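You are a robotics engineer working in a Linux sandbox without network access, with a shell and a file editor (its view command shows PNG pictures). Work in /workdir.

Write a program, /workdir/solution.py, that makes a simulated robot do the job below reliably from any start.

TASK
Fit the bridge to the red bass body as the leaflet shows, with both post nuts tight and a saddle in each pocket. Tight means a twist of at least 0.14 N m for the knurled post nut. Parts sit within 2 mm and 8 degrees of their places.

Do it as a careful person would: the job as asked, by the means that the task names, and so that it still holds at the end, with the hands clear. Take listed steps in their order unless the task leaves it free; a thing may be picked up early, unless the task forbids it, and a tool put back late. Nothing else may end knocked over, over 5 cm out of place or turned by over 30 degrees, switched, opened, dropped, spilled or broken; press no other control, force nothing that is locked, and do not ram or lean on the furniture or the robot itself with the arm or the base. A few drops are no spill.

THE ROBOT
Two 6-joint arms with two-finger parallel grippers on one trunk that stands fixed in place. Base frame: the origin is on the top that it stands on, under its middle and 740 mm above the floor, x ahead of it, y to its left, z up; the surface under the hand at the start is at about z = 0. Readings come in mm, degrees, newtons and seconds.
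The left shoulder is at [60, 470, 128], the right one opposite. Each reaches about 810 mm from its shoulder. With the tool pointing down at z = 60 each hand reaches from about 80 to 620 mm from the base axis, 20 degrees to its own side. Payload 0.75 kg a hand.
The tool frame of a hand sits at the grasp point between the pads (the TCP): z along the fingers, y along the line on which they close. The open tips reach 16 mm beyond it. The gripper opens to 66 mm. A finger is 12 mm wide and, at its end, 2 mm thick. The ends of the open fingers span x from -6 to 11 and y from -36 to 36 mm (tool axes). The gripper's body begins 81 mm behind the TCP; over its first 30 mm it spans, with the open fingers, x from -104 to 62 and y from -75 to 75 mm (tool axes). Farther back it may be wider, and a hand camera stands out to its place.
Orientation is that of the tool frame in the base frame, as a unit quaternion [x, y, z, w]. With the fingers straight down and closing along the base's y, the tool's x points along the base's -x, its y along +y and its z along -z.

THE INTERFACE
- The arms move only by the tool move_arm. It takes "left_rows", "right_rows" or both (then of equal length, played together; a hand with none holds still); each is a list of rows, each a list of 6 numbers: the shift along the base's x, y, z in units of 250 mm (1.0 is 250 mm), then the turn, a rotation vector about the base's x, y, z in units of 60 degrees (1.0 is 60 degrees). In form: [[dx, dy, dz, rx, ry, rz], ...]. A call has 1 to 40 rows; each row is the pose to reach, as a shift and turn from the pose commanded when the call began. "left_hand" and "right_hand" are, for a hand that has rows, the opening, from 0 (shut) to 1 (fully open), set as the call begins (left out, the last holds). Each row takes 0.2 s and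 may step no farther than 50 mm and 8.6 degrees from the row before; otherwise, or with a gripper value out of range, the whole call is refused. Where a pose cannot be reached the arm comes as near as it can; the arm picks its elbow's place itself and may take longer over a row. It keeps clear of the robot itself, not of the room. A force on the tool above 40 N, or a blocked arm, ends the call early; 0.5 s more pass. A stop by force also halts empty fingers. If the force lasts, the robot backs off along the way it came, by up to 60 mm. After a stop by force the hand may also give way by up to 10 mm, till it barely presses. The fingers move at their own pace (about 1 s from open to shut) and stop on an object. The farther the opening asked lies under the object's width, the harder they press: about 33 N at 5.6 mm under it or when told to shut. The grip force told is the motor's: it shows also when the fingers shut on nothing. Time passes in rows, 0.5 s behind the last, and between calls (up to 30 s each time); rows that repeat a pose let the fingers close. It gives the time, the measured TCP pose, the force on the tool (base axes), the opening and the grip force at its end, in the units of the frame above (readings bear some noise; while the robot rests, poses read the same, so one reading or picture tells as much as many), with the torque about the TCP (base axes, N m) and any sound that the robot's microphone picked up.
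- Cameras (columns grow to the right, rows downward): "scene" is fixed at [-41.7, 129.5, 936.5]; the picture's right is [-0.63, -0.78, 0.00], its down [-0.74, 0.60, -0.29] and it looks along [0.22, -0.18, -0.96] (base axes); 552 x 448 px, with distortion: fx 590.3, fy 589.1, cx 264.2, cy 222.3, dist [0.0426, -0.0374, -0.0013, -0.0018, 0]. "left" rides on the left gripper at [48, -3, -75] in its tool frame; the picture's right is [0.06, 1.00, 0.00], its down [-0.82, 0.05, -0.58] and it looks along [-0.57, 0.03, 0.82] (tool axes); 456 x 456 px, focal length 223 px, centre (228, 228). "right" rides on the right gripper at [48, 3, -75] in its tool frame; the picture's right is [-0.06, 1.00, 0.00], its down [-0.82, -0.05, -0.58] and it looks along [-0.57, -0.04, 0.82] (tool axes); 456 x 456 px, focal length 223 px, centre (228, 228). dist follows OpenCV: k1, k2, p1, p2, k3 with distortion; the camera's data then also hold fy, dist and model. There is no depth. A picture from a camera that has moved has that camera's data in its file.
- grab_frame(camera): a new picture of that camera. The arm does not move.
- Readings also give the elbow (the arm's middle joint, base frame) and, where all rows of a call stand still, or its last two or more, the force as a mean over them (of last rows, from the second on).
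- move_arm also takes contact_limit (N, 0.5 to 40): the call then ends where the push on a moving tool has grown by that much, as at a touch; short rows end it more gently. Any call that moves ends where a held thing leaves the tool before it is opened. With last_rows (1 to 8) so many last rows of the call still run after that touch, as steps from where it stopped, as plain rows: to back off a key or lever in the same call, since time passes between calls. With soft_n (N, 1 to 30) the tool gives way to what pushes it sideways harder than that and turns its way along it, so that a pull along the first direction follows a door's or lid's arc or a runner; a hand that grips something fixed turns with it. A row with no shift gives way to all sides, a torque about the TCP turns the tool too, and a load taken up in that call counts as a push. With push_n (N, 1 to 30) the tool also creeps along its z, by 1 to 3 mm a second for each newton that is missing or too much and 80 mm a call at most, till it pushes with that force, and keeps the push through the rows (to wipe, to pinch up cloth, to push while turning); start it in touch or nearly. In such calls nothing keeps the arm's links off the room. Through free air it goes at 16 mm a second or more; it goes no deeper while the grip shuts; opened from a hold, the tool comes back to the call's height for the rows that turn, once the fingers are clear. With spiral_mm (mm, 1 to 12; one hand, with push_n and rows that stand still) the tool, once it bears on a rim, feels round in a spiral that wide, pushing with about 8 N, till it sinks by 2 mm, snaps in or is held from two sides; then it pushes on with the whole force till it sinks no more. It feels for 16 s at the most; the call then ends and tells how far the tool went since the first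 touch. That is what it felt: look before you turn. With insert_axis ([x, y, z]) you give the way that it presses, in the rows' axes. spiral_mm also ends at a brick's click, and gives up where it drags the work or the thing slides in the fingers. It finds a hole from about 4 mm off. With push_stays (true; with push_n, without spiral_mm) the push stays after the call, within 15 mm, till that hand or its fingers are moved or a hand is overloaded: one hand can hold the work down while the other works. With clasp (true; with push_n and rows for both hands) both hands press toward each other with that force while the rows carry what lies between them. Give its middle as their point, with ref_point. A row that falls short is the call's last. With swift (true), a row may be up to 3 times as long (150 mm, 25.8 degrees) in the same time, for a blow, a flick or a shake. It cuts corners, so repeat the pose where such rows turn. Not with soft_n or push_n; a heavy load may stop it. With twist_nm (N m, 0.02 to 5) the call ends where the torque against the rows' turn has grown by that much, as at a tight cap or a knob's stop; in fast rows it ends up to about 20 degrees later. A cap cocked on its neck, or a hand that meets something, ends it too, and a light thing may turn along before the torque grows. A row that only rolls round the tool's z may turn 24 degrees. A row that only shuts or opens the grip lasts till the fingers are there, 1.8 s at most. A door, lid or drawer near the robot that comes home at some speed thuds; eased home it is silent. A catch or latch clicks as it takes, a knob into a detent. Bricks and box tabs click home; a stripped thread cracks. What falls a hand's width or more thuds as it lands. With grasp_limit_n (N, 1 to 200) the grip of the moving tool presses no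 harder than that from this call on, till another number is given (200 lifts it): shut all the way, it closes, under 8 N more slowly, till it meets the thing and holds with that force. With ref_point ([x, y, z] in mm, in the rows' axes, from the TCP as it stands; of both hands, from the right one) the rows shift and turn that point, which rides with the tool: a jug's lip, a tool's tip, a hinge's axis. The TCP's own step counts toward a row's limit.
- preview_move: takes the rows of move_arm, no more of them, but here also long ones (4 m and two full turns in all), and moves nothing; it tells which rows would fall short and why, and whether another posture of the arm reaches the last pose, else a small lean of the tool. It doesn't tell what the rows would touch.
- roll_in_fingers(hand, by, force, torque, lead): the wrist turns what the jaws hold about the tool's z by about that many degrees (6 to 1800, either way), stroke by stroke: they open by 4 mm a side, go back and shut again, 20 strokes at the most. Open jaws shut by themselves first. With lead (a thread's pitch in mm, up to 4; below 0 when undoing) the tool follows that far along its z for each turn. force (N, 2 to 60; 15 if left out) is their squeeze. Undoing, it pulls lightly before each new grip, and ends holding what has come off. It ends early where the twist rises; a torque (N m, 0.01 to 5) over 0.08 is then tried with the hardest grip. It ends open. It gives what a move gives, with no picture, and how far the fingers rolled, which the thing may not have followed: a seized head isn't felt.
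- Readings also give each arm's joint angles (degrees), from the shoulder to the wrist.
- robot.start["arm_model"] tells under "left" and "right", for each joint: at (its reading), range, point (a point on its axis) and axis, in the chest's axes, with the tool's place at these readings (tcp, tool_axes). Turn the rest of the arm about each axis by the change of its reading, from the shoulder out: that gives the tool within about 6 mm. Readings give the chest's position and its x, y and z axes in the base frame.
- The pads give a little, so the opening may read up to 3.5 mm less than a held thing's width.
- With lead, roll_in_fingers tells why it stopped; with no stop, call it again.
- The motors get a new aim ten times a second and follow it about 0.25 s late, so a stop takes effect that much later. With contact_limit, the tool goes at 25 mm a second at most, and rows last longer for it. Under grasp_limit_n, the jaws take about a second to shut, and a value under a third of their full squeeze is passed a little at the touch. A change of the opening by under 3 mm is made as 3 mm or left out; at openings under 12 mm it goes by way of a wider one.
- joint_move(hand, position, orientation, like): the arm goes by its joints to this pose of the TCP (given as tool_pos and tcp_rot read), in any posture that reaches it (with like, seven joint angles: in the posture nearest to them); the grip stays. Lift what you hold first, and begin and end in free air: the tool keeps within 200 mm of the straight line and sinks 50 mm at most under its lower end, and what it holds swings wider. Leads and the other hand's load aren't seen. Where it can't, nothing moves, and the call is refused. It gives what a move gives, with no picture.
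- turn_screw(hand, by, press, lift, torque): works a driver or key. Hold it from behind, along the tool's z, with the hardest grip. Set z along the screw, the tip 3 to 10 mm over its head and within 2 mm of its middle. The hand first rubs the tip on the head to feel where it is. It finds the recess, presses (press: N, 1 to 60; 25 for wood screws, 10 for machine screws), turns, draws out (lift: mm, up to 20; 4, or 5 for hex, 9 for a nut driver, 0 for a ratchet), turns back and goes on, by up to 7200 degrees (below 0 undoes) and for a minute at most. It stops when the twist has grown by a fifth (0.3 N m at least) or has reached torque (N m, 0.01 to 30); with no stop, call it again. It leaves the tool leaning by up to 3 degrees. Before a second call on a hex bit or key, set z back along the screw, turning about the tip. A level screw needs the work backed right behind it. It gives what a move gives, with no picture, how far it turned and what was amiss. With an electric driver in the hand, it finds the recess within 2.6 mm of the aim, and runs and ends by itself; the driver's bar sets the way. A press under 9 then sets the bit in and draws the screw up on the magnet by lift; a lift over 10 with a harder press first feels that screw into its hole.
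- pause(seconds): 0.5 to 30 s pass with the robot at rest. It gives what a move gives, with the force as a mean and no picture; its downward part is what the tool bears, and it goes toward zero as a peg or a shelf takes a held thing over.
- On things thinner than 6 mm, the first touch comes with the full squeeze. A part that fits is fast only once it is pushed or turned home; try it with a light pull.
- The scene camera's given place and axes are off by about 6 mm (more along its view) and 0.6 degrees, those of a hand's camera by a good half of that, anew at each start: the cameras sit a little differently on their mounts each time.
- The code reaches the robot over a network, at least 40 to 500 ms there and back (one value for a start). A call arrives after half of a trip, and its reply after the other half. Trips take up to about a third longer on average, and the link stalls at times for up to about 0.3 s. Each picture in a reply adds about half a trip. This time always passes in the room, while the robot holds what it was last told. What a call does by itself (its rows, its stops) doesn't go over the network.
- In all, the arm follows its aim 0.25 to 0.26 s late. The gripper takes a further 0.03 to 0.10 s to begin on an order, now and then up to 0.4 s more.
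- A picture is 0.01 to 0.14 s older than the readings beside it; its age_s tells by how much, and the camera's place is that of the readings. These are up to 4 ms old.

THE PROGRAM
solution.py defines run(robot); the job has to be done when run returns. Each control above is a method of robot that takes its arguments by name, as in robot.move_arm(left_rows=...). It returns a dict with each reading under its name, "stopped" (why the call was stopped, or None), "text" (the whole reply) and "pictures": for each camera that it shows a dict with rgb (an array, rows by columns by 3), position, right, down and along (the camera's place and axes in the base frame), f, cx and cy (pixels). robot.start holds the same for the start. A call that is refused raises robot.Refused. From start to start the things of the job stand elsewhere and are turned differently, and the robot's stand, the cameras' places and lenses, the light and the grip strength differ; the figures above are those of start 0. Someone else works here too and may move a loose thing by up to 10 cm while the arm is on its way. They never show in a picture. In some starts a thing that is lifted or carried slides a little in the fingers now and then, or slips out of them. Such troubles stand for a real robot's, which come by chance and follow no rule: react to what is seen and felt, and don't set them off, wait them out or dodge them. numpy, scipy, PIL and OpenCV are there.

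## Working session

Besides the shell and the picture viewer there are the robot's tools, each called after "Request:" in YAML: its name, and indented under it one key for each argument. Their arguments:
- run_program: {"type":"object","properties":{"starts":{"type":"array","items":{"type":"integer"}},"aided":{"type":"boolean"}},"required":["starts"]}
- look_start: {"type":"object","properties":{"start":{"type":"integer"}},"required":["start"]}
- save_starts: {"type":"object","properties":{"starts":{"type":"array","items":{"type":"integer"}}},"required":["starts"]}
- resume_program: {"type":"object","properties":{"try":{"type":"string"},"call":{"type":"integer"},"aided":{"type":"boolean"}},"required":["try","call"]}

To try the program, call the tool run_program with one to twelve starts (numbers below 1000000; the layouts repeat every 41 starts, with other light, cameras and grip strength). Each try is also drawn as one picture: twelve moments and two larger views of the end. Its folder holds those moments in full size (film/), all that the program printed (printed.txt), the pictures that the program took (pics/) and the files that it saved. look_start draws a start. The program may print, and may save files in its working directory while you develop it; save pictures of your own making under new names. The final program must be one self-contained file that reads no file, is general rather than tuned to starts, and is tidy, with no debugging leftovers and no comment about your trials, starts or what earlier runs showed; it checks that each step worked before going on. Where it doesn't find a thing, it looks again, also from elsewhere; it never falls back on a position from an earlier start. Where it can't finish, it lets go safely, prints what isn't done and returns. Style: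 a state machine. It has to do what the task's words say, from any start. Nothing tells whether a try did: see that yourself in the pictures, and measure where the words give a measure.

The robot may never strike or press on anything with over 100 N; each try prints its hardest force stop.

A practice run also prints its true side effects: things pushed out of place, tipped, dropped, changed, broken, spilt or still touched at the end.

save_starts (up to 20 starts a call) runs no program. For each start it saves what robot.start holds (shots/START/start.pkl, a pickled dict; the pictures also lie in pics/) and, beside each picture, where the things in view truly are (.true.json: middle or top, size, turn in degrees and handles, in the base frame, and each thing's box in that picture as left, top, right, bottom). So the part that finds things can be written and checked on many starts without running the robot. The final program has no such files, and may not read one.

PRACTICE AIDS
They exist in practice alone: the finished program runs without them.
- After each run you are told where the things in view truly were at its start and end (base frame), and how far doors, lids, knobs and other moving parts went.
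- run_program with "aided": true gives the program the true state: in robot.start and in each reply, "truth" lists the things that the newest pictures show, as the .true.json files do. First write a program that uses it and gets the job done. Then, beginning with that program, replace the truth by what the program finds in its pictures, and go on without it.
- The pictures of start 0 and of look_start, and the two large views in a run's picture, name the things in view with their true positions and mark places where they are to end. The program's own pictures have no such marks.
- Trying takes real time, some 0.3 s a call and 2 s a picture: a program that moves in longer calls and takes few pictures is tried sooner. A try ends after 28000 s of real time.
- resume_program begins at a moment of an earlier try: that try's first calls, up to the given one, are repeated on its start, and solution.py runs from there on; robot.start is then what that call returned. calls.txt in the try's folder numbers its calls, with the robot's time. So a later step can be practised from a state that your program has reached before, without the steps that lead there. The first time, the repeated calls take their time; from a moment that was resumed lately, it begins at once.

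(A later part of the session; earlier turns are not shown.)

```bash
cd /workdir; cat src/2_vision.py
```

```text
# ------------------------------------------------------------------ pictures

class View:
    """A hand camera's picture, white-balanced by the table, with the fingers masked out."""

    def __init__(self, picture, arm):
        self.arm, self.joints, self.opening = arm, arm.joints, arm.opening
        self.focal = picture['f']
        self.centre = np.array([picture['cx'], picture['cy']]) - 0.5
        self.rgb = picture['rgb']  #dbg
        image = cv2.GaussianBlur(picture['rgb'].astype(np.float32), (0, 0), 0.7)
        tint = self.tints(image)
        green = (tint.max(axis=2) < -0.06) & (tint.mean(axis=2) < -0.13) & (image[..., 1] > 40)
        if green.mean() > 0.08:
            red, blue = np.exp(np.array(TABLE_TINT) - np.median(tint[green], axis=0))
            arm.balance = np.array([red, 1, blue], np.float32)
        self.image = image * arm.balance
        self.refresh()

    @staticmethod
    def tints(image):
        """Log ratios of red and of blue to green."""
        return np.log((image[..., ::2] + 4) / (image[..., 1:2] + 4))

    def refresh(self):
        """Takes over the arm's newest calibration."""
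        self.tool = self.arm.true_pose(self.joints)
        self.pose = self.tool @ self.arm.mount
        hidden = np.zeros(self.image.shape[:2], np.uint8)
        for side in (1, -1):
            back, tip, front, heel, far = self.project(placed(self.tool, finger_corners(side, self.opening)))
            outline = [back + 6 * (far - back), back, tip, front, front + 6 * (heel - front)]
            cv2.fillPoly(hidden, [np.round(outline).astype(np.int32)], 1)
        self.hidden = cv2.dilate(hidden, np.ones((5, 5), np.uint8)) > 0

    def cover(self, points):
        """Masks out a convex solid with these corners."""
        outline = cv2.convexHull(np.round(self.project(points)).astype(np.int32))
        covered = cv2.fillConvexPoly(np.zeros(self.hidden.shape, np.uint8), outline, 1)
        self.hidden |= cv2.dilate(covered, np.ones((5, 5), np.uint8)) > 0

    def project(self, points):
        local = placed(inverse(self.pose), points)
        return local[..., :2] / np.maximum(local[..., 2:], 1e-3) * self.focal + self.centre

    def on_level(self, pixels, height):
        flat = (np.asarray(pixels, float) - self.centre) / self.focal
        rays = np.concatenate([flat, np.ones_like(flat[..., :1])], axis=-1) @ self.pose[:3, :3].T
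        return self.pose[:3, 3] + rays * (height - self.pose[2, 3]) / np.minimum(rays[..., 2:], -1e-3)

    def sample(self, pixels, image=None):
        pixels = pixels.astype(np.float32)
        return cv2.remap(self.image if image is None else image, pixels[..., 0], pixels[..., 1],
                         cv2.INTER_CUBIC, borderMode=cv2.BORDER_REPLICATE)

    def lookup(self, mask, pixels, border=3):
        """The mask at these pixels; False beyond the picture."""
        size = np.array(mask.shape[::-1])
        index = np.round(np.clip(pixels, -1, size)).astype(int)
        inside = ((index >= border) & (index < size - border)).all(axis=-1)
        index = np.clip(index, 0, size - 1)
        return inside & mask[index[..., 1], index[..., 0]]

    def shows(self, pixels):
        return self.lookup(~self.hidden, pixels)

    def colours(self):
        """Masks of the table, of brass, of the red body and of what is black, grey or white."""
        red, blue = np.moveaxis(self.tints(cv2.GaussianBlur(self.image, (0, 0), 0.6)), 2, 0)
        table = (red + blue < -0.24) & (red < -0.05) & (blue > -0.5)
        brass = (blue < -0.5) & (red < 0.6)
        grey = ~table & (np.abs(red) < 0.3) & (np.abs(blue) < 0.33)
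        return Colours(*(mask & ~self.hidden for mask in (table, brass, red > 0.6, grey)))


Colours = namedtuple('Colours', 'table brass red grey')
TABLE_TINT = (-0.2, -0.22)

# ------------------------------------------------------------------ edge models
# An edge point is a row: place, tangent, outward direction, and the colour weights whose sum
# falls on the way out (all zero: any change of colour).

ANY = np.zeros(3)
LIGHT = np.array([0.3, 0.55, 0.15])


def segment(a, b, outward, colour, step=1.5, margin=0.1):
    a, b = np.asarray(a, float), np.asarray(b, float)
    count = max(1, int(round(norm(b - a) / step)))
    share = margin + (1 - 2 * margin) * (np.arange(count) + 0.5) / count
    rest = np.r_[(b - a) / norm(b - a), outward, colour]
    return np.c_[a + share[:, None] * (b - a), np.tile(rest, (count, 1))]


def circle(centre, radius, colour, count=16):
    angle = (np.arange(count) + 0.5) * 2 * np.pi / count
    out = np.c_[np.cos(angle), np.sin(angle), np.zeros(count)]
    return np.c_[np.asarray(centre) + radius * out, np.cross([0, 0, 1], out), out, np.tile(colour, (count, 1))]


def facing(edges, eye):
    return edges[((eye - edges[:, :3]) * edges[:, 6:9]).sum(axis=1) > 0]


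def finger_corners(side, opening):
    """Corners of a finger's outline in the tool frame: three at the tip, two farther back."""
    corners = np.array([[8.54, 1.72, TIP], [8.3, 0, TIP], [-1.4, 0, TIP], [-17.9, 4.64, -30], [15.8, 17.4, -20]])
    corners[:, 1] = side * (corners[:, 1] + opening / 2)
    return corners


def finger_edges(opening):
    edges = []
    for side in (1, -1):
        back, tip, front, heel, far = finger_corners(side, opening)
        edges += [segment(tip, front, [0, -side, 0], -LIGHT, 1.2, 0.15),
                  segment(front, heel, [0, -side, 0], -LIGHT, 2), segment(back, far, [1, 0, 0], -LIGHT, 1.7)]
    return np.vstack(edges)


TIP = 15.9                                  # the fingers' ends along the tool's z
STRINGS = (np.arange(4) - 1.5) * 19
# The body's frame: on the table under the middle between the posts, x from post to post,
# y away from the neck.
FERRULES = np.array([[x, 41.7, 40.9] for x in STRINGS])
POLES = np.array([[x, y, 48.4] for y in (-75.4, -160.4) for x in STRINGS])
POSTS = (50, -50)
BODY_TOP, WHEEL_TOP, POST_TOP = 40., 47., 65.
BAR_TOP, POCKET_DEPTH = 10., 4.
POCKETS = np.c_[STRINGS, -STRINGS * 2 / 19]
NUT_RADIUS, NUT_TOP = 8.8, 9.
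SADDLE_END = 7.1
SADDLE_PROFILE = np.array([[6.15, 0], [6.15, 12.6], [1.05, 15.15], [-1.05, 15.15], [-6.15, 12.6], [-6.15, 0]])
RIDGE = np.array([[x, 0, 15.15] for x in (-4, 0, 4)])

BODY_EDGES = np.vstack([circle(c, 2.05, -LIGHT, 12) for c in FERRULES] + [circle(c, 3.95, LIGHT) for c in POLES])


def bar_outline(height=BAR_TOP):
    edges = []
    for side in (1, -1):
        edges += [segment([-54, 14 * side, height], [54, 14 * side, height], [0, side, 0], LIGHT, 2.5, 0),
                  segment([63 * side, -5, height], [63 * side, 5, height], [side, 0, 0], LIGHT, 2, 0)]
        for across in (1, -1):
            arc = circle([54 * side, 5 * across, height], 9, LIGHT, 20)
            edges.append(arc[(arc[:, 6] * side > 0) & (arc[:, 7] * across > 0)])
    return np.vstack(edges)


def pocket_rim(x, y):
    middle, half = np.array([x, y, BAR_TOP]), np.array([7.4, 6.4, 0])
    return np.vstack([segment(middle + half * (out - along), middle + half * (out + along), out, -LIGHT, 2.2, 0.12)
                      for out in np.array([[1, 0, 0], [-1, 0, 0], [0, 1, 0], [0, -1, 0]])
                      for along in [np.cross([0, 0, 1], out)]])


POCKET_EDGES = np.vstack([pocket_rim(*pocket) for pocket in POCKETS])
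BAR_EDGES = np.vstack([bar_outline(), POCKET_EDGES] + [circle([x, 0, BAR_TOP], 3.2, -LIGHT, 14) for x in POSTS])


def nut_edges(eye):
    side = np.cross([0, 0, 1], eye) / (norm(eye[:2]) + 1e-9)
    edges = [segment(NUT_RADIUS * out, NUT_RADIUS * out + [0, 0, NUT_TOP], out, ANY, 2) for out in (side, -side)]
    for z, seen in ((0, eye[2] < -15), (NUT_TOP, eye[2] > NUT_TOP + 15)):
        rim = circle([0, 0, z], NUT_RADIUS, ANY, 36)
        edges += [rim, circle([0, 0, z], 3.35, ANY, 14)] if seen else [facing(rim, eye)]
    return np.vstack(edges)


def saddle_edges(eye):
    """The edges of the saddle, a prism with a ridge along its x, that the eye can see."""
    edges, following = [], np.roll(SADDLE_PROFILE, -1, axis=0)
    seen = ((eye[1:] - SADDLE_PROFILE) * (following - SADDLE_PROFILE)[:, ::-1] * [1, -1]).sum(axis=1) > 0
    for i, (a, b) in enumerate(zip(SADDLE_PROFILE, following)):
        edges += [segment([end, *a], [end, *b], [end, 0, 0], ANY, 1, 0.12) for end in (SADDLE_END, -SADDLE_END)
                  if seen[i] or eye[0] / end > 1]
        if seen[i] != seen[i - 1] or (i not in (2, 3) and seen[i]):
            edges.append(segment([SADDLE_END, *a], [-SADDLE_END, *a], [0, 0, 1], ANY, 1.2, 0.08))
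    return np.vstack(edges)


EDGES = {'body': lambda eye: BODY_EDGES, 'bar': lambda eye: BAR_EDGES, 'nut': nut_edges, 'saddle': saddle_edges}
CORNERS = {'bar': np.array([[x, y, z] for x in (63, -63) for y in (14, -14) for z in (0, BAR_TOP)]),
           'nut': np.vstack([circle([0, 0, z], NUT_RADIUS, ANY)[:, :3] for z in (0, NUT_TOP)]),
           'saddle': np.array([[x, y, z] for x in (SADDLE_END, -SADDLE_END) for y, z in SADDLE_PROFILE])}
MIDDLE = {'bar': shift(z=5), 'nut': shift(z=4.5), 'saddle': shift(z=7)}
FLIPPED = shift(z=NUT_TOP) @ turn(x=180)    # a nut on its other face, which looks the same
# the ways in which a part can lie on a flat surface, upright first, with the turns about z that differ
RESTS = {'bar': [(turn(), [0])], 'nut': [(turn(), [0]), (turn(x=90), range(0, 180, 15))],
         'saddle': [(turn(), range(0, 180, 15))] + [(rest, range(0, 360, 15))
                                                    for rest in (turn(x=90), turn(y=90), turn(x=153.4))]}


def middle_of(kind, X):
    return (X @ MIDDLE[kind])[:3, 3]


def resting(kind, attitude, x=0., y=0., level=0.):
    """The pose of a part with this attitude that has its middle over (x, y) and its lowest corner on the level."""
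    X = attitude @ inverse(MIDDLE[kind])
    return shift(x, y, level - placed(X, CORNERS[kind])[:, 2].min()) @ X


# ------------------------------------------------------------------ fitting a model to a picture

Fit = namedtuple('Fit', 'pose covariance matched share')


def edge_normals(view, X, edges):
    """The edge points of a model at the pose X, their pixels, and their outward normals in the picture."""
    points = placed(X, edges[:, :3])
    pixels = view.project(points)
    along = view.project(points + 0.2 * edges[:, 3:6] @ X[:3, :3].T) - pixels
    outward = view.project(points + 0.02 * edges[:, 6:9] @ X[:3, :3].T) - pixels
    normal = np.c_[along[:, 1], -along[:, 0]] / (norm(along)[:, None] + 1e-9)
    return points, pixels, normal * np.where((normal * outward).sum(axis=1) < 0, -1, 1)[:, None]


def find_edges(view, X, edges, reach):
    """For each edge point: where its edge lies in the picture, the normal, the strength, and if it shows."""
    _, pixels, normal = edge_normals(view, X, edges)
    steps = np.arange(-reach - 1, reach + 1.01, 0.5)
    profile = view.sample(pixels[:, None] + steps[:, None] * normal[:, None])
    fall, colour = profile[:, :-2] - profile[:, 2:], edges[:, None, 9:]
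    fall = np.where(colour.any(axis=2), (fall * colour).sum(axis=2), norm(fall) / 1.7)
    before, here, after, steps = fall[:, :-2], fall[:, 1:-1], fall[:, 2:], steps[2:-2]
    peaks = np.where((here >= before) & (here > after), here, 0)
    best = np.arange(len(edges)), np.argmax(peaks * np.exp(-0.5 * (steps / reach) ** 2), axis=1)
    bend = np.minimum(before[best] - 2 * here[best] + after[best], -1e-6)
    offset = steps[best[1]] + np.clip(0.25 * (before[best] - after[best]) / bend, -0.5, 0.5)
    found = pixels + offset[:, None] * normal
    shown = view.shows(pixels)
    return found, normal, peaks[best] * (shown & view.shows(found)), shown


def pixel_slopes(view, X, points, normal):
    """How far points move along their normals in the picture for a twist of the pose X."""
    local = placed(inverse(view.pose), points)
    depth = np.maximum(local[:, 2:], 1)
    slope = np.c_[normal, -(normal * local[:, :2]).sum(axis=1, keepdims=True) / depth] * view.focal / depth
    slope = slope @ view.pose[:3, :3].T
    return np.c_[slope, np.radians(np.cross(points - X[:3, 3], slope))]


def fit_edges(view, model, expected, spread, start=None, reaches=(4, 3, 2, 1.5, 1.5), frame=np.eye(4)):
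    """Robustly fits a model's edges.  `spread` is the doubt in the expected pose, along and about the frame's axes."""
    axes = np.kron(np.eye(2), frame[:3, :3])
    X, prior = expected if start is None else start, axes / np.square(spread) @ axes.T
    for reach in reaches:
        edges = model(placed(inverse(X), view.pose[:3, 3]))
        found, normal, strength, shown = find_edges(view, X, edges, reach)
        trust = np.clip((strength - 2) / 6, 0, 1)
        for stage in (1, 2, 3):
            points = placed(X, edges[:, :3])
            miss = ((found - view.project(points)) * normal).sum(axis=1)
            slopes = pixel_slopes(view, X, points, normal)
            weight = 4 * trust / (1 + (miss / max(0.45, 0.45 * reach / stage)) ** 2) ** 2
            normal_matrix = slopes.T @ (slopes * weight[:, None]) + prior
            X = moved(X, np.linalg.solve(normal_matrix, slopes.T @ (weight * miss) - prior @ between(X, expected)))
    good = (trust > 0.2) & (np.abs(miss) < 0.7)
    fit = Fit(X, np.linalg.inv(normal_matrix), int(good.sum()), good.sum() / max(shown.sum(), 1))
    DBG.fit(view, fit, points, good, shown)  #dbg
    return fit


def quality(fit):
    return fit.matched * fit.share


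def slide_edges(view, model, X, reach=7):
    """Slides a model about in the picture.  Returns how well it meets edges at best, and its pose there."""
    edges = model(placed(inverse(X), view.pose[:3, 3]))
    points, pixels, normal = edge_normals(view, X, edges)
    shifts = np.mgrid[-reach:reach + 1, -reach:reach + 1].reshape(2, -1).T
    pixels = pixels + shifts[:, None]
    fall = norm(view.sample(pixels - normal / 2) - view.sample(pixels + normal / 2))
    scores, middle = (fall / (fall + 14)).mean(axis=1), points.mean(axis=0)
    return scores.max(), shift(*view.on_level(view.project(middle) + shifts[scores.argmax()], middle[2]) - middle) @ X


def search_edges(view, kind, guesses, spread):
    """The best fit of a part near any of these rough poses."""
    slid = sorted((slide_edges(view, EDGES[kind], X) for X in guesses), key=lambda entry: -entry[0])
    return max((fit_edges(view, EDGES[kind], X, spread, reaches=(2.5, 2, 1.5, 1.5)) for _, X in slid[:4]), key=quality)


def groove_contrast(view, X):
    """How much more the colour changes across the middle of a saddle's roof, at the string's groove, than beside it."""
    x = np.arange(-5.5, 5.6, 0.5)
    lines = [np.c_[x, np.tile([y, 15.6 - abs(y) / 2], (len(x), 1))] for y in (-2.5, -1.5, -0.5, 0.5, 1.5, 2.5)]
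    change = norm(np.diff(view.sample(view.project(placed(X, lines))), axis=1)).mean(axis=0)
    off_middle = np.abs(x[1:] + x[:-1]) / 2
    return change[off_middle < 1.5].mean() / (change[off_middle > 3].max() + 1)


def support(fit):
    """The share of a fit's edges that the picture shows, less if they are very few."""
    return fit.share * min(1, fit.matched / 20)


def credit(view, kind, fit):
    """How well the picture bears out which way up a part lies: a fit's support, less if a saddle lacks its groove."""
    eye = placed(inverse(fit.pose), view.pose[:3, 3])
    roof_shows = eye[2] > 0.6 * norm(eye) and view.shows(view.project(placed(fit.pose, RIDGE))).all()
    smooth = kind == 'saddle' and roof_shows and groove_contrast(view, fit.pose) < 1
    return support(fit) - 0.5 * smooth


# ------------------------------------------------------------------ finding things in a picture

def ring_kernel(radius):
    middle = int(radius + 1)
    kernel = np.zeros((2 * middle + 1, 2 * middle + 1), np.uint8)
    angle = np.arange(12) * np.pi / 6
    kernel[tuple(np.round(middle + radius * np.array([np.sin(angle), np.cos(angle)])).astype(int))] = 1
    return kernel


def find_marks(view):
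    """Pixels of light spots on dark (the pickups' poles) and of dark spots in light rings (the ferrules)."""
    green, brightest = np.log(np.maximum(view.image[..., 1], 0) + 12), view.image.max(axis=2)
    poles = ferrules = np.zeros_like(green)
    for radius in (3, 4.2, 6, 8.5, 12, 17):
        around = np.log(cv2.dilate(brightest, ring_kernel(radius)) + 12)
        poles = np.maximum(poles, cv2.GaussianBlur(green, (0, 0), radius / 5) - around)
        around = cv2.erode(green, ring_kernel(0.55 * radius))
        ferrules = np.maximum(ferrules, around - cv2.GaussianBlur(green, (0, 0), radius / 10))
    return [cv2.connectedComponentsWithStats(((score > least) & ~view.hidden).astype(np.uint8))[3][1:]
            for score, least in ((poles, 0.35), (ferrules, 0.2))]


def rows_of_marks(view, pixels, height):
    """Poses of rows of marks that are spaced like the strings (one inner mark may be missing)."""
    spots = view.on_level(pixels, height)[:, :2]
    for i, j in zip(*np.nonzero(np.abs(norm(spots[:, None] - spots) - 57) < 11)):
        inner = spots[i] + np.array([[1 / 3], [2 / 3]]) * (spots[j] - spots[i])
        if norm(spots[:, None] - inner).min() < 1.5:
            along = spots[j] - spots[i]
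            yield lying(*(spots[i] + spots[j]) / 2, np.degrees(np.arctan2(along[1], along[0])))


def find_body(view, spread, expected):
    """The body's pose from its poles and ferrules, wherever it lies in the picture; or None.

    The poles alone don't tell which way round it lies, so they only serve near the expected pose.
    """
    poles, ferrules = find_marks(view)
    on_red = cv2.blur(view.colours().red.astype(np.float32), (101, 101)) > 0.05
    poles, ferrules = poles[view.lookup(on_red, poles)], ferrules[view.lookup(on_red, ferrules)]
    if len(poles) < 3:
        return None
    marks, found = np.vstack([POLES, FERRULES]), np.vstack([poles, ferrules])
    unlike = 1e3 * ((np.arange(len(marks)) < len(POLES))[:, None] != (np.arange(len(found)) < len(poles)))
    prior, best, best_score = np.diag(1 / np.square(spread, dtype=float)), None, 6.5
    for guess in [row @ shift(y=-y) for row in rows_of_marks(view, poles, POLES[0, 2]) for y in POLES[::4, 1]]:
        X = guess
        for tolerance in (2, 14, 8, 4, 2):
            points = placed(X, marks)
            pixels = view.project(points)
            gaps = norm(pixels[:, None] - found) + unlike
            near = gaps.min(axis=1) < 1 + tolerance * view.focal / norm(points - view.pose[:3, 3])
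            miss = (found[gaps.argmin(axis=1)] - pixels)[near].T.ravel()
            slopes = np.vstack([pixel_slopes(view, X, points[near], np.tile(n, (near.sum(), 1))) for n in np.eye(2)])
            X = moved(X, np.linalg.solve(slopes.T @ slopes + prior, slopes.T @ miss - prior @ between(X, guess)))
        twist = between(X, guess)
        score = near.sum() - 0.1 * twist @ prior @ twist
        familiar = expected is not None and norm((X - expected)[:2, 3]) < 60 and X[:3, 0] @ expected[:3, 0] > 0.9
        if score > best_score and near[:4].any() and (near[8:].sum() > 1 or familiar):
            best, best_score = X, score
    return best


def find_parts(view):
    """Kind and rough pose of the loose parts on the table, and the mask of the table with these parts."""
    colours, parts = view.colours(), []
    clear = colours.table.copy()
    for mask, kinds in ((colours.brass, ('saddle',)), (colours.grey, ('nut', 'bar'))):
        mask = cv2.morphologyEx(mask.astype(np.uint8), cv2.MORPH_OPEN if len(kinds) > 1 else cv2.MORPH_CLOSE,
                                np.ones((3, 3), np.uint8))
        for contour in cv2.findContours(mask, cv2.RETR_EXTERNAL, cv2.CHAIN_APPROX_NONE)[0]:
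            if len(contour) < 10:
                continue
            blob = cv2.drawContours(np.zeros_like(mask), [contour], 0, 1, -1)
            rim = cv2.dilate(blob, np.ones((9, 9), np.uint8)) > cv2.dilate(blob, np.ones((5, 5), np.uint8))
            middle = view.on_level(np.argwhere(blob).mean(axis=0)[::-1], 7)
            ray = middle - view.pose[:3, 3]
            steep = -ray[2] / norm(ray)
            apart = colours.table[rim].mean() > (0.45 if steep > 0.85 or len(contour) > 150 else 0.7)
            if steep < 0.5 or norm(ray) > 560 or not apart or not view.shows(contour[:, 0]).all():
                continue
            outline = view.on_level(contour[:, 0], 7)[:, :2].astype(np.float32)
            size = np.sqrt(cv2.contourArea(outline) * steep) + norm(ray) / view.focal
            centre, sides, angle = cv2.minAreaRect(outline)
            long, short = max(sides), min(sides)
            darker = np.median(view.image[blob > 0, 1]) < 0.9 * np.median(view.image[rim, 1])
            if 'saddle' in kinds and 10 < size < 21 and long * steep < 30:
                parts.append(('saddle', lying(*middle[:2], 0)))
            elif 'nut' in kinds and 11.5 < size < 21 and long * steep < 26 and darker:
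                parts.append(('nut', lying(*middle[:2], 0)))
            elif 'bar' in kinds and 108 < long < 146 and 20 < short < 44 and not darker:
                rough = lying(*centre, angle + 90 * (sides[1] > sides[0]))
                fit = fit_edges(view, EDGES['bar'], rough, [8, 8, 4, 1, 1, 5], reaches=(5, 4, 3, 2, 1.5))
                if fit.share < 0.55:
                    continue
                parts.append(('bar', lying(*view.on_level(view.project(placed(fit.pose, [0, 0, 7])), 7)[:2],
                                           yaw_of(fit.pose))))
            else:
                continue
            clear |= cv2.dilate(blob, np.ones((7, 7), np.uint8)) > 0
    return parts, clear


def likely_spots(view, kind, spots):
    """Rough poses, among these spots, at which a patch has the part's colour and shape on any background."""
    colours, bright = view.colours(), view.image.max(axis=2)
    dark = bright < 0.6 * cv2.blur(bright, (61, 61))
    mask = {'bar': colours.grey & ~dark, 'nut': dark & ~colours.red & ~view.hidden, 'saddle': colours.brass}[kind]
    if kind == 'bar':
        inner, outer = (np.array([[x, y, 0] for x in range(-56, 57, 16) for y in (-half, half)]) for half in (10, 22))
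        outer, yaws = np.r_[outer, [[x, y, 0] for x in (-72, 72) for y in (-8, 0, 8)]], range(0, 180, 5)
    else:
        inner, outer, yaws = circle([0, 0, 0], 5, ANY, 8)[:, :3], circle([0, 0, 0], 15, ANY, 12)[:, :3], [0]

    def covered(points, yaw):
        return view.lookup(mask, view.project(spots[:, None] + placed(turn(z=yaw), points))).mean(axis=1)

    scores = np.array([covered(inner, yaw) - covered(outer, yaw) for yaw in yaws])
    for _ in range(6):
        yaw, spot = np.unravel_index(scores.argmax(), scores.shape)
        if scores[yaw, spot] < 0.4:
            return
        yield shift(*spots[spot]) @ turn(z=yaws[yaw])
        scores[:, norm(spots - spots[spot]) < 9] = 0


def fallen_fits(view, kind, spot, levels):
    """Fits of a part whose middle shows at this spot: lying each way up on each of these levels, and leaning."""
    pixel, fits = view.project(spot[:3, 3]), []
    for level in levels:
        x, y, _ = view.on_level(pixel, level + MIDDLE[kind][2, 3] + 1)
        flat = [search_edges(view, kind, [resting(kind, turn(z=yaw_of(spot) + yaw) @ rest, x, y, level) for yaw in yaws],
                             [4, 4, 1.5, 0.5, 0.5, 15]) for rest, yaws in RESTS[kind]]
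        fits += flat
        if level > 0:
            guesses = [shift(*view.on_level(pixel, level + rise)) @ turn(z=yaw_of(flat[0].pose)) @ turn(x, y)
                       @ inverse(MIDDLE[kind]) for rise, x, y in product((7, 13), (0, 20, -20), (0, 8, -8, 20, -20))]
            fits.append(search_edges(view, kind, guesses, [4, 4, 4, 10, 10, 10]))
    return fits


def fit_in_all(views, kind, X):
    """Refines a part's pose in several pictures.  Returns how well they bear it out, and the pose."""
    flat = lies_flat(kind, X)
    for spread in ([3, 3, 1.5, 0.5, 0.5, 8] if flat else [3, 3, 3, 8, 8, 8],) * 2 + ([1.2, 1.2, 1, 0.5, 0.5, 1.5],):
        fits = [search_edges(view, kind, [X], spread) for view in views]
        twists = np.array([between(fit.pose, X) for fit in fits])
        weights = np.linalg.inv([fit.covariance + 0.4 * np.eye(6) for fit in fits])
        X = moved(X, np.linalg.solve(weights.sum(axis=0), np.einsum('nij,nj->i', weights, twists)))
    strays = 0.08 * np.maximum(0, norm(twists[:, :3]) - 1.5) + 0.06 * (not flat)
    return np.mean([credit(view, kind, fit) for view, fit in zip(views, fits)] - strays), X


def lies_flat(kind, X):
    return any(abs(tilt_of(X) - tilt) < 3 for tilt in [180] + [tilt_of(rest) for rest, _ in RESTS[kind]])
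```

```bash
cd /workdir; cat src/3_arm.py
```

```text
# ------------------------------------------------------------------ the arms

ROW_UNITS = np.array([250] * 3 + [60] * 3)
FULL_OPENING = 66.
# how far each joint's aim may be off before it moves; the elbow shakes against the shoulder to keep the tool calm
SHAKE = np.array([0.2, 0.8, -0.4, 0.4, 0.45, 0.4])
FINGERTIPS = shift(z=TIP)


class Arm:
    """One arm with its hand camera.

    `joints` are the angles as read, `aim` those at which it would rest without friction.  `errors`
    holds the joints' offsets, the shoulder's shift and a twist of the camera about the fingertips.
    """

    def __init__(self, robot, side):
        self.robot, self.side = robot, side
        model, picture = robot.start['arm_model'][side], robot.start['pictures'][side]
        used = [i for i, (low, high) in enumerate(model['range']) if high > low]
        chest = np.array(robot.start['chest position'])
        self.home, self.limits = np.array(model['at'])[used], np.array(model['range'])[used]
        self.pivots, self.axes = np.array(model['point'])[used] + chest, np.array(model['axis'])[used]
        self.axes /= norm(self.axes)[:, None]
        self.home_pose = pose(chest + model['tcp'], nearest_rotation(model['tool_axes']))
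        self.shoulder = self.pivots[1]
        self.span = norm(np.diff(self.pivots[[1, 2, 4]], axis=0)).sum()
        self.wrist = placed(inverse(self.home_pose), self.pivots[4])
        self.clockwise = np.sign(self.axes[5] @ self.home_pose[:3, 2])
        self.errors, self.balance = np.zeros(15), np.ones(3, np.float32)
        self.joints = self.home
        self.take(robot.start)
        self.aim, self.trim = self.joints, np.zeros(6)
        self.commanded = self.command(self.aim)
        camera = pose(picture['position'], nearest_rotation([picture[key] for key in ('right', 'down', 'along')]))
        self.first_mount = inverse(self.chain(self.joints)[0]) @ camera

    # kinematics

    def chain(self, q):
        """The tool's pose and each joint's axis and pivot at the angles q."""
        R, t, axes, pivots = np.eye(3), np.zeros(3), [], []
        for axis, pivot, angle in zip(self.axes, self.pivots, q - self.home):
            axes.append(R @ axis)
            pivots.append(R @ pivot + t)
            R = R @ rotation(axis * angle)
            t = pivots[-1] - R @ pivot
        return pose(t, R) @ self.home_pose, np.array(axes), np.array(pivots)

    @staticmethod
    def twists(axes, pivots, point):
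        """The twist at a point for one degree about each axis, as columns."""
        return np.vstack([np.radians(np.cross(axes, point - pivots)).T, axes.T])

    def converge(self, T, q):
        for _ in range(40):
            reached, axes, pivots = self.chain(q)
            miss = between(T, reached)
            if np.abs(miss).max() < 1e-3:
                break
            J = self.twists(axes, pivots, reached[:3, 3])
            step = np.linalg.solve(J.T @ J + 1e-4 * np.eye(6), J.T @ miss)
            q = q + step * min(1, 15 / np.abs(step[:5]).max())
        return q, np.abs(miss).max() < 0.01

    def true_pose(self, q):
        return shift(*self.errors[6:9]) @ self.chain(q + self.errors[:6])[0]

    @property
    def tool(self):
        return self.true_pose(self.joints)

    @property
    def mount(self):
        return moved(FINGERTIPS, self.errors[9:]) @ inverse(FINGERTIPS) @ self.first_mount

    def stretch(self, T):
        """How far short of a straight arm the tool's pose T is."""
        return self.span - norm(placed(T, self.wrist) - self.errors[6:9] - self.shoulder)

    def in_reach(self, T):
        """T, leant about the fingertips as far as it takes to reach it."""
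        axis = np.cross(T[:3, 3] - self.shoulder, [0, 0, 1])
        for lean in np.arange(0, 12, 0.25):
            leant = moved(T @ FINGERTIPS, np.r_[0, 0, 0, lean * axis / norm(axis)]) @ inverse(FINGERTIPS)
            if self.stretch(leant) > 9:
                break
        return leant

    def solve(self, T, near=None):
        """The joint angles that truly put the tool at T, or None."""
        if not 4 < self.stretch(T) < 400:
            return None
        seed = (self.home if near is None else near).copy()
        if near is None:
            was, now = (p[:2] - self.shoulder[:2] for p in (self.pivots[4], placed(T, self.wrist)))
            seed[0] += self.axes[0, 2] * np.degrees(np.arctan2(was[0] * now[1] - was[1] * now[0], was @ now))
        q, reached = self.converge(shift(*-self.errors[6:9]) @ T, seed + self.errors[:6])
        q = q - self.errors[:6]
        if near is None:
            q = wrapped(q)
        within = (q > self.limits[:, 0] + 2).all() and (q < self.limits[:, 1] - 2).all()
        return q if reached and within and abs(q[3]) < 75 and q[4] > 15 else None

    def can_work_at(self, T):
        """Whether the tool reaches T with some roll to spare."""
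        q = self.solve(T)
        return q is not None and abs(q[5]) < 160

    def sag(self, q):
        """How far the joints give under the arm's weight."""
        T, axes, pivots = self.chain(q)
        elbow, wrist, tool = (np.cross(axes, point - pivots)[:, 2] / -1000 for point in (pivots[2], pivots[4], T[:3, 3]))
        return np.array([0, 2.5 * elbow[1] - 0.8 * wrist[1] + 2.1 * tool[1], 3 * wrist[2] - 1.5 * tool[2],
                         3.5 * tool[3], 3.5 * tool[4], 0])

    def command(self, q):
        """The pose to command so that the arm rests at the angles q."""
        return self.chain(q - self.sag(q) + self.trim)[0]

    # talking to the robot

    def take(self, reply):
        self.reply = reply
        axes = Rotation.from_quat(reply[self.side + '_tcp_rot']).as_matrix()
        seed = np.delete(reply[self.side + '_joint angles'], 2)
        self.joints = self.converge(pose(reply[self.side + '_tool_pos'], axes), seed)[0]
        self.opening = reply[self.side + '_width']
        return reply

    def look(self):
        picture = self.robot.grab_frame(camera=self.side)['pictures'][self.side]
        DBG.look(self)  #dbg
        return View(picture, self)

    def play(self, aims, opening=None, **options):
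        """Moves through these aims.  Returns why the robot stopped early, or None."""
        if opening is not None:
            options[self.side + '_hand'] = opening / FULL_OPENING
        for first in range(0, len(aims), 40):
            batch = aims[first:first + 40]
            rows = [(between(self.command(q), self.commanded) / ROW_UNITS).tolist() for q in batch]
            reply = self.take(self.robot.move_arm(**{self.side + '_rows': rows}, **options))
            self.aim = self.joints if reply['stopped'] else batch[-1]
            self.commanded = self.command(self.aim)
            if reply['stopped']:
                return reply['stopped']
        return None

    def follow(self, aims, **options):
        stopped = self.play(aims, **options)
        if stopped:
            raise Setback(f'the {self.side} arm: {stopped}')

    # motions

    def sweep(self, start, goal, pace=1.):
        """Aims on the straight way in joint space."""
        fine = start + np.linspace(0, 1, 9)[:, None] * (goal - start)
        poses = [self.chain(q)[0] for q in fine]
        steps = np.array([between(A, B) for A, B in zip(poses[1:], poses)])
        count = int(np.ceil(8 * max(norm(steps[:, :3]).max() / 30, norm(steps[:, 3:]).max() / 7, 1e-3) / pace))
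        return list(start + np.linspace(0, 1, count + 1)[1:, None] * (goal - start))

    def line(self, T, step=6.):
        """Aims on the straight way of the tool to T."""
        start, q, aims = self.true_pose(self.aim), self.aim, []
        way = between(T, start)
        count = int(np.ceil(max(norm(way[:3]) / step, norm(way[3:]) / 4, 1e-3)))
        for share in np.linspace(0, 1, count + 1)[1:]:
            q = self.solve(moved(start, share * way), q)
            if q is None:
                raise Setback('a pose is out of reach')
            aims.append(q)
        return aims

    def settle(self, aims, rows=26, lead=True, trust=1., **options):
        """Follows the aims and ends with a fading shake, so that friction leaves no joint behind."""
        swing = norm((self.chain(aims[-1] + SHAKE)[0] - self.chain(aims[-1] - SHAKE)[0])[:3, 3])
        size = np.r_[np.full(len(aims), 1.2 if lead else 0), np.linspace(min(1.8, 48 / swing), 0, rows)]
        aims = list(aims) + [aims[-1]] * rows
        self.follow([q + SHAKE * s * (-1) ** i for i, (q, s) in enumerate(zip(aims, size))], **options)
        DBG.landing(self)  #dbg
        learnt = trust * (not self.blocked) * (self.joints - self.aim)
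        self.aim, self.trim = self.aim + learnt, self.trim - learnt

    @property
    def blocked(self):
        return self.reply[self.side + '_wrist_force'][2] > 8

    def glide(self, T, **options):
        self.settle(self.line(T), **options)

    def miss(self, T):
        """The twist from the tool to T, in the tool's axes."""
        return between(inverse(self.tool) @ T, np.eye(4))

    def land(self, T, tolerance, tries=8):
        """Glides to T until the readings put the tool there.  The tolerance grows with each try."""
        for attempt in range(tries):
            misses = [between(inverse(tool) @ T, np.eye(4)) for tool in (self.tool, self.true_pose(self.aim))]
            if (np.abs(misses) < (0.88 + 0.12 * attempt) * np.array(tolerance)).all():
                break
            self.glide(T, trust=0.4)
            DBG.note('  land', self.miss(T), np.array(self.reply[self.side + '_wrist_force']))  #dbg
            if self.blocked:
                break

    @property
    def rolled(self):
        return self.clockwise * self.aim[5]

    def roll(self, angle, step=20., **options):
        """Turns the last joint to this angle, counted clockwise."""
        goal = np.r_[self.aim[:5], self.clockwise * angle]
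        count = int(np.ceil(abs(angle - self.rolled) / step + 1e-6))
        return self.play(list(np.linspace(self.aim, goal, count + 1)[1:]) + [goal] * 2, **options)

    def nudge(self):
        """Rolls the wrist on by a small step.  Returns the twist that it then exerts, its own friction included."""
        self.roll(self.rolled + 3, 1.5)
        return -self.chain(self.joints)[0][:3, 2] @ self.reply[self.side + '_wrist_torque']

    def set_fingers(self, opening, **options):
        self.play([self.aim] * 5, opening, **options)
```

```bash
cd /workdir; cat src/4_world.py
```

```text
# ------------------------------------------------------------------ what is known of the table

class Thing:
    """The body or a loose part.

    A `doubtful` part may have toppled; `tried` are the tool's poses in which taking it came to nothing.
    """

    def __init__(self, kind, X, doubtful=False):
        self.kind, self.pose, self.doubtful, self.tried = kind, X, doubtful, []

    @property
    def middle(self):
        return middle_of(self.kind, self.pose)


Sighting = namedtuple('Sighting', 'arm joints thing local root')
ARM_DOUBT = np.array([2, 1, 1, 5, 2, 4] + [2, 2, 2] + [0.15, 0.15, 0.4, 0.25, 0.25, 0.25])
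SIGHTING_DOUBT = np.array([0.3, 0.3, 0.3, 0.12, 0.12, 0.12])
PLANAR = [0, 1, 5]                          # the parts of a twist that leave a thing flat on the table


class Calibration:
    """Finds both arms' errors, and the things' poses, that explain all sightings best."""

    def __init__(self, arms):
        self.arms, self.sightings = arms, []

    def add(self, view, thing, X, root):
        self.sightings.append(Sighting(view.arm, view.joints, thing, inverse(view.pose) @ X, root))

    def add_pose(self, view, thing, fit):
        far = max(1, norm(fit.pose[:3, 3] - view.pose[:3, 3]) / 200)
        covariance = fit.covariance + np.diag((far * SIGHTING_DOUBT) ** 2)
        self.add(view, thing, fit.pose, np.linalg.inv(np.linalg.cholesky(covariance)))

    def add_bearing(self, view, thing, X, doubt):
        across = np.linalg.svd((placed(X, [0, 0, 7]) - view.pose[:3, 3])[None])[2][1:]
        self.add(view, thing, X, np.c_[across / doubt, np.zeros((2, 3))])

    def solve(self):
        things = list(dict.fromkeys(sighting.thing for sighting in self.sightings))
        for rounds_left in range(4, -1, -1):
            stiffness = np.r_[np.tile(ARM_DOUBT ** -2, 2), np.full(3 * len(things), 1e-4)]
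            matrix = np.diag(stiffness)
            pull = -stiffness * np.r_[self.arms[0].errors, self.arms[1].errors, np.zeros(3 * len(things))]
            for sighting in self.sightings:
                miss, slopes = self.linearise(sighting)
                index = np.r_[15 * self.arms.index(sighting.arm) + np.arange(15),
                              30 + 3 * things.index(sighting.thing) + np.arange(3)]
                weight = 1 / (1 + miss @ miss / (16 * 6 ** rounds_left))
                matrix[np.ix_(index, index)] += weight * slopes.T @ slopes
                pull[index] -= weight * slopes.T @ miss
            step = np.linalg.solve(matrix, pull)
            for arm, change in zip(self.arms, step[:30].reshape(2, 15)):
                arm.errors = arm.errors + change
            for thing, (x, y, yaw) in zip(things, step[30:].reshape(-1, 3)):
                thing.pose = moved(thing.pose, np.array([x, y, 0, 0, 0, yaw]))

    @staticmethod
    def linearise(sighting):
        arm = sighting.arm
        tool, axes, pivots = arm.chain(sighting.joints + arm.errors[:6])
        seen = tool @ arm.mount @ sighting.local
        slopes = np.c_[arm.twists(axes, pivots, seen[:3, 3]), np.eye(6)[:, :3],
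                       np.vstack([tool[:3, :3], np.zeros((3, 3))]),
                       arm.twists(tool[:3, :3].T, (tool @ FINGERTIPS)[:3, 3], seen[:3, 3]), -np.eye(6)[:, PLANAR]]
        miss = between(shift(*arm.errors[6:9]) @ seen, sighting.thing.pose)
        return sighting.root @ miss, sighting.root @ slopes


def hand_hull(opening):
    """Spheres (x, y, z, radius in the tool frame) that stand for the fingers, the gripper and the wrist."""
    back = np.array([0, 6, 12, 22, 36, 50, 65, 80.])
    fingers = [[x, side * (opening / 2 + y), TIP - b, 0] for b in back for side in (1, -1)
               for x in (-1.4 - 0.36 * b, 3.5, 8.5 + 0.2 * b) for y in (0.1 * b, 1.7 + 0.44 * b)]
    gripper = [[x, y, z, 0] for x in np.linspace(-104, 62, 6) for y in np.linspace(-75, 75, 5) for z in (-81, -111)]
    return np.array(fingers + gripper + [[55, 0, -85, 25], [0, 0, -150, 50], [0, 0, -200, 50]])


def part_hull(kind):
    if kind == 'bar':
        return np.array([[x, y, 4, 7] for x in np.linspace(-56, 56, 11) for y in (-7, 7)])
    return np.array([[0, 0, 7, 10.]])


class Terrain:
    """Distances to all that stands on the table: a grid from where the pictures show no bare table, and boxes
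    (middle and half size in the body's frame) for the pickups, the posts and the fitted parts.
    """

    CELL = 4.
    CORNER = np.array([-100., -480., 0.])
    CELLS = np.stack(np.mgrid[:200, :240, :1], axis=-1)[:, :, 0] * CELL + CORNER

    def __init__(self):
        self.bare, self.built = np.zeros(self.CELLS.shape[:2], bool), False
        self.height = self.distance = self.boxes = self.frame = None

    def add(self, view, clear):
        near = norm(self.CELLS - view.pose[:3, 3]) < 2.1 * view.pose[2, 3]
        self.bare |= view.lookup(clear, view.project(self.CELLS)) & near

    def build(self, body, slots):
        cells, self.frame = self.CELLS, inverse(body)
        taken = ndimage.maximum_filter(ndimage.minimum_filter(~self.bare, 3), 3)
        x, y, _ = np.moveaxis(placed(self.frame, cells), 2, 0)
        on_body = (np.abs(x) < 156) & (y > -355) & (y < 94)
        tall = ~ndimage.binary_opening(self.bare, np.ones((3, 3))) & ~on_body
        tall = ndimage.maximum_filter(ndimage.minimum_filter(tall, 27), 27)
        tall |= np.maximum.accumulate(tall & (cells[..., 0] > body[0, 3] + 120), axis=0)
        run = np.cumsum(tall, axis=0)
        run -= np.maximum.accumulate(np.where(tall, 0, run), axis=0)
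        height = self.height = np.where(taken, np.where(on_body, BODY_TOP, 28.), 0)
        height[tall] = np.minimum(265, 10 + 2.05 * self.CELL * run[tall])       # a leaflet leans back
        height[norm(cells) < 50] = 40
        height[norm(cells) < 28] = 400                                          # the robot's own mast
        solid = np.arange(72) * self.CELL + 1 < height[..., None]
        distance = ndimage.distance_transform_edt(~solid) - ndimage.distance_transform_edt(solid)
        self.distance, self.built = (self.CELL * (distance - 0.5 * np.sign(distance))).astype(np.float32), True
        boxes = [(0, row, 0, 47, 20, POLES[0, 2]) for row in POLES[::4, 1]]
        boxes += [(post, 0, 0, *half) for post in POSTS for half in ((9, 9, WHEEL_TOP), (3, 3, POST_TOP))]
        boxes += [(*slot.pose[:2, 3], 0, *CORNERS[slot.kind].max(axis=0) + [0, 0, slot.pose[2, 3]])
                  for slot in slots if slot.filled]
        self.boxes = np.array(boxes)
        for middle_x, middle_y, _, half_x, half_y, top in boxes:
            inside = (np.abs(x - middle_x) < half_x) & (np.abs(y - middle_y) < half_y)
            height[inside] = np.maximum(height[inside], top)

    def around(self, point, radius):
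        """The points of the surface within this distance of a point, seen from above."""
        near = norm((self.CELLS - point)[..., :2]) < radius
        return np.c_[self.CELLS[near][:, :2], self.height[near]]

    def gaps(self, spheres, parts=()):
        """For each of these spheres, the gap to the terrain or to the parts."""
        points = spheres[:, :3]
        gaps = ndimage.map_coordinates(self.distance, (points - self.CORNER).T / self.CELL, order=1, mode='nearest')
        low = points[:, 2] < 110
        beyond = np.abs(placed(self.frame, points[low])[:, None] - self.boxes[:, :3]) - self.boxes[:, 3:]
        others = np.vstack([carried(part.pose, part_hull(part.kind)) for part in parts] + [np.zeros((0, 4))])
        to_boxes = norm(np.maximum(beyond, 0)) + np.minimum(beyond.max(axis=2), 0)
        to_parts = norm(points[low, None] - others[:, :3]) - others[:, 3]
        gaps[low] = np.c_[gaps[low], to_boxes, to_parts].min(axis=1)
        return gaps - spheres[:, 3]


def carried(T, spheres):
    return np.c_[placed(T, spheres[:, :3]), spheres[:, 3]]


def crowding(gap, wanted=9.):
    """The cost of coming this near to something."""
    return max(0, wanted - gap) + 5 * max(0, 2 - gap)
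```

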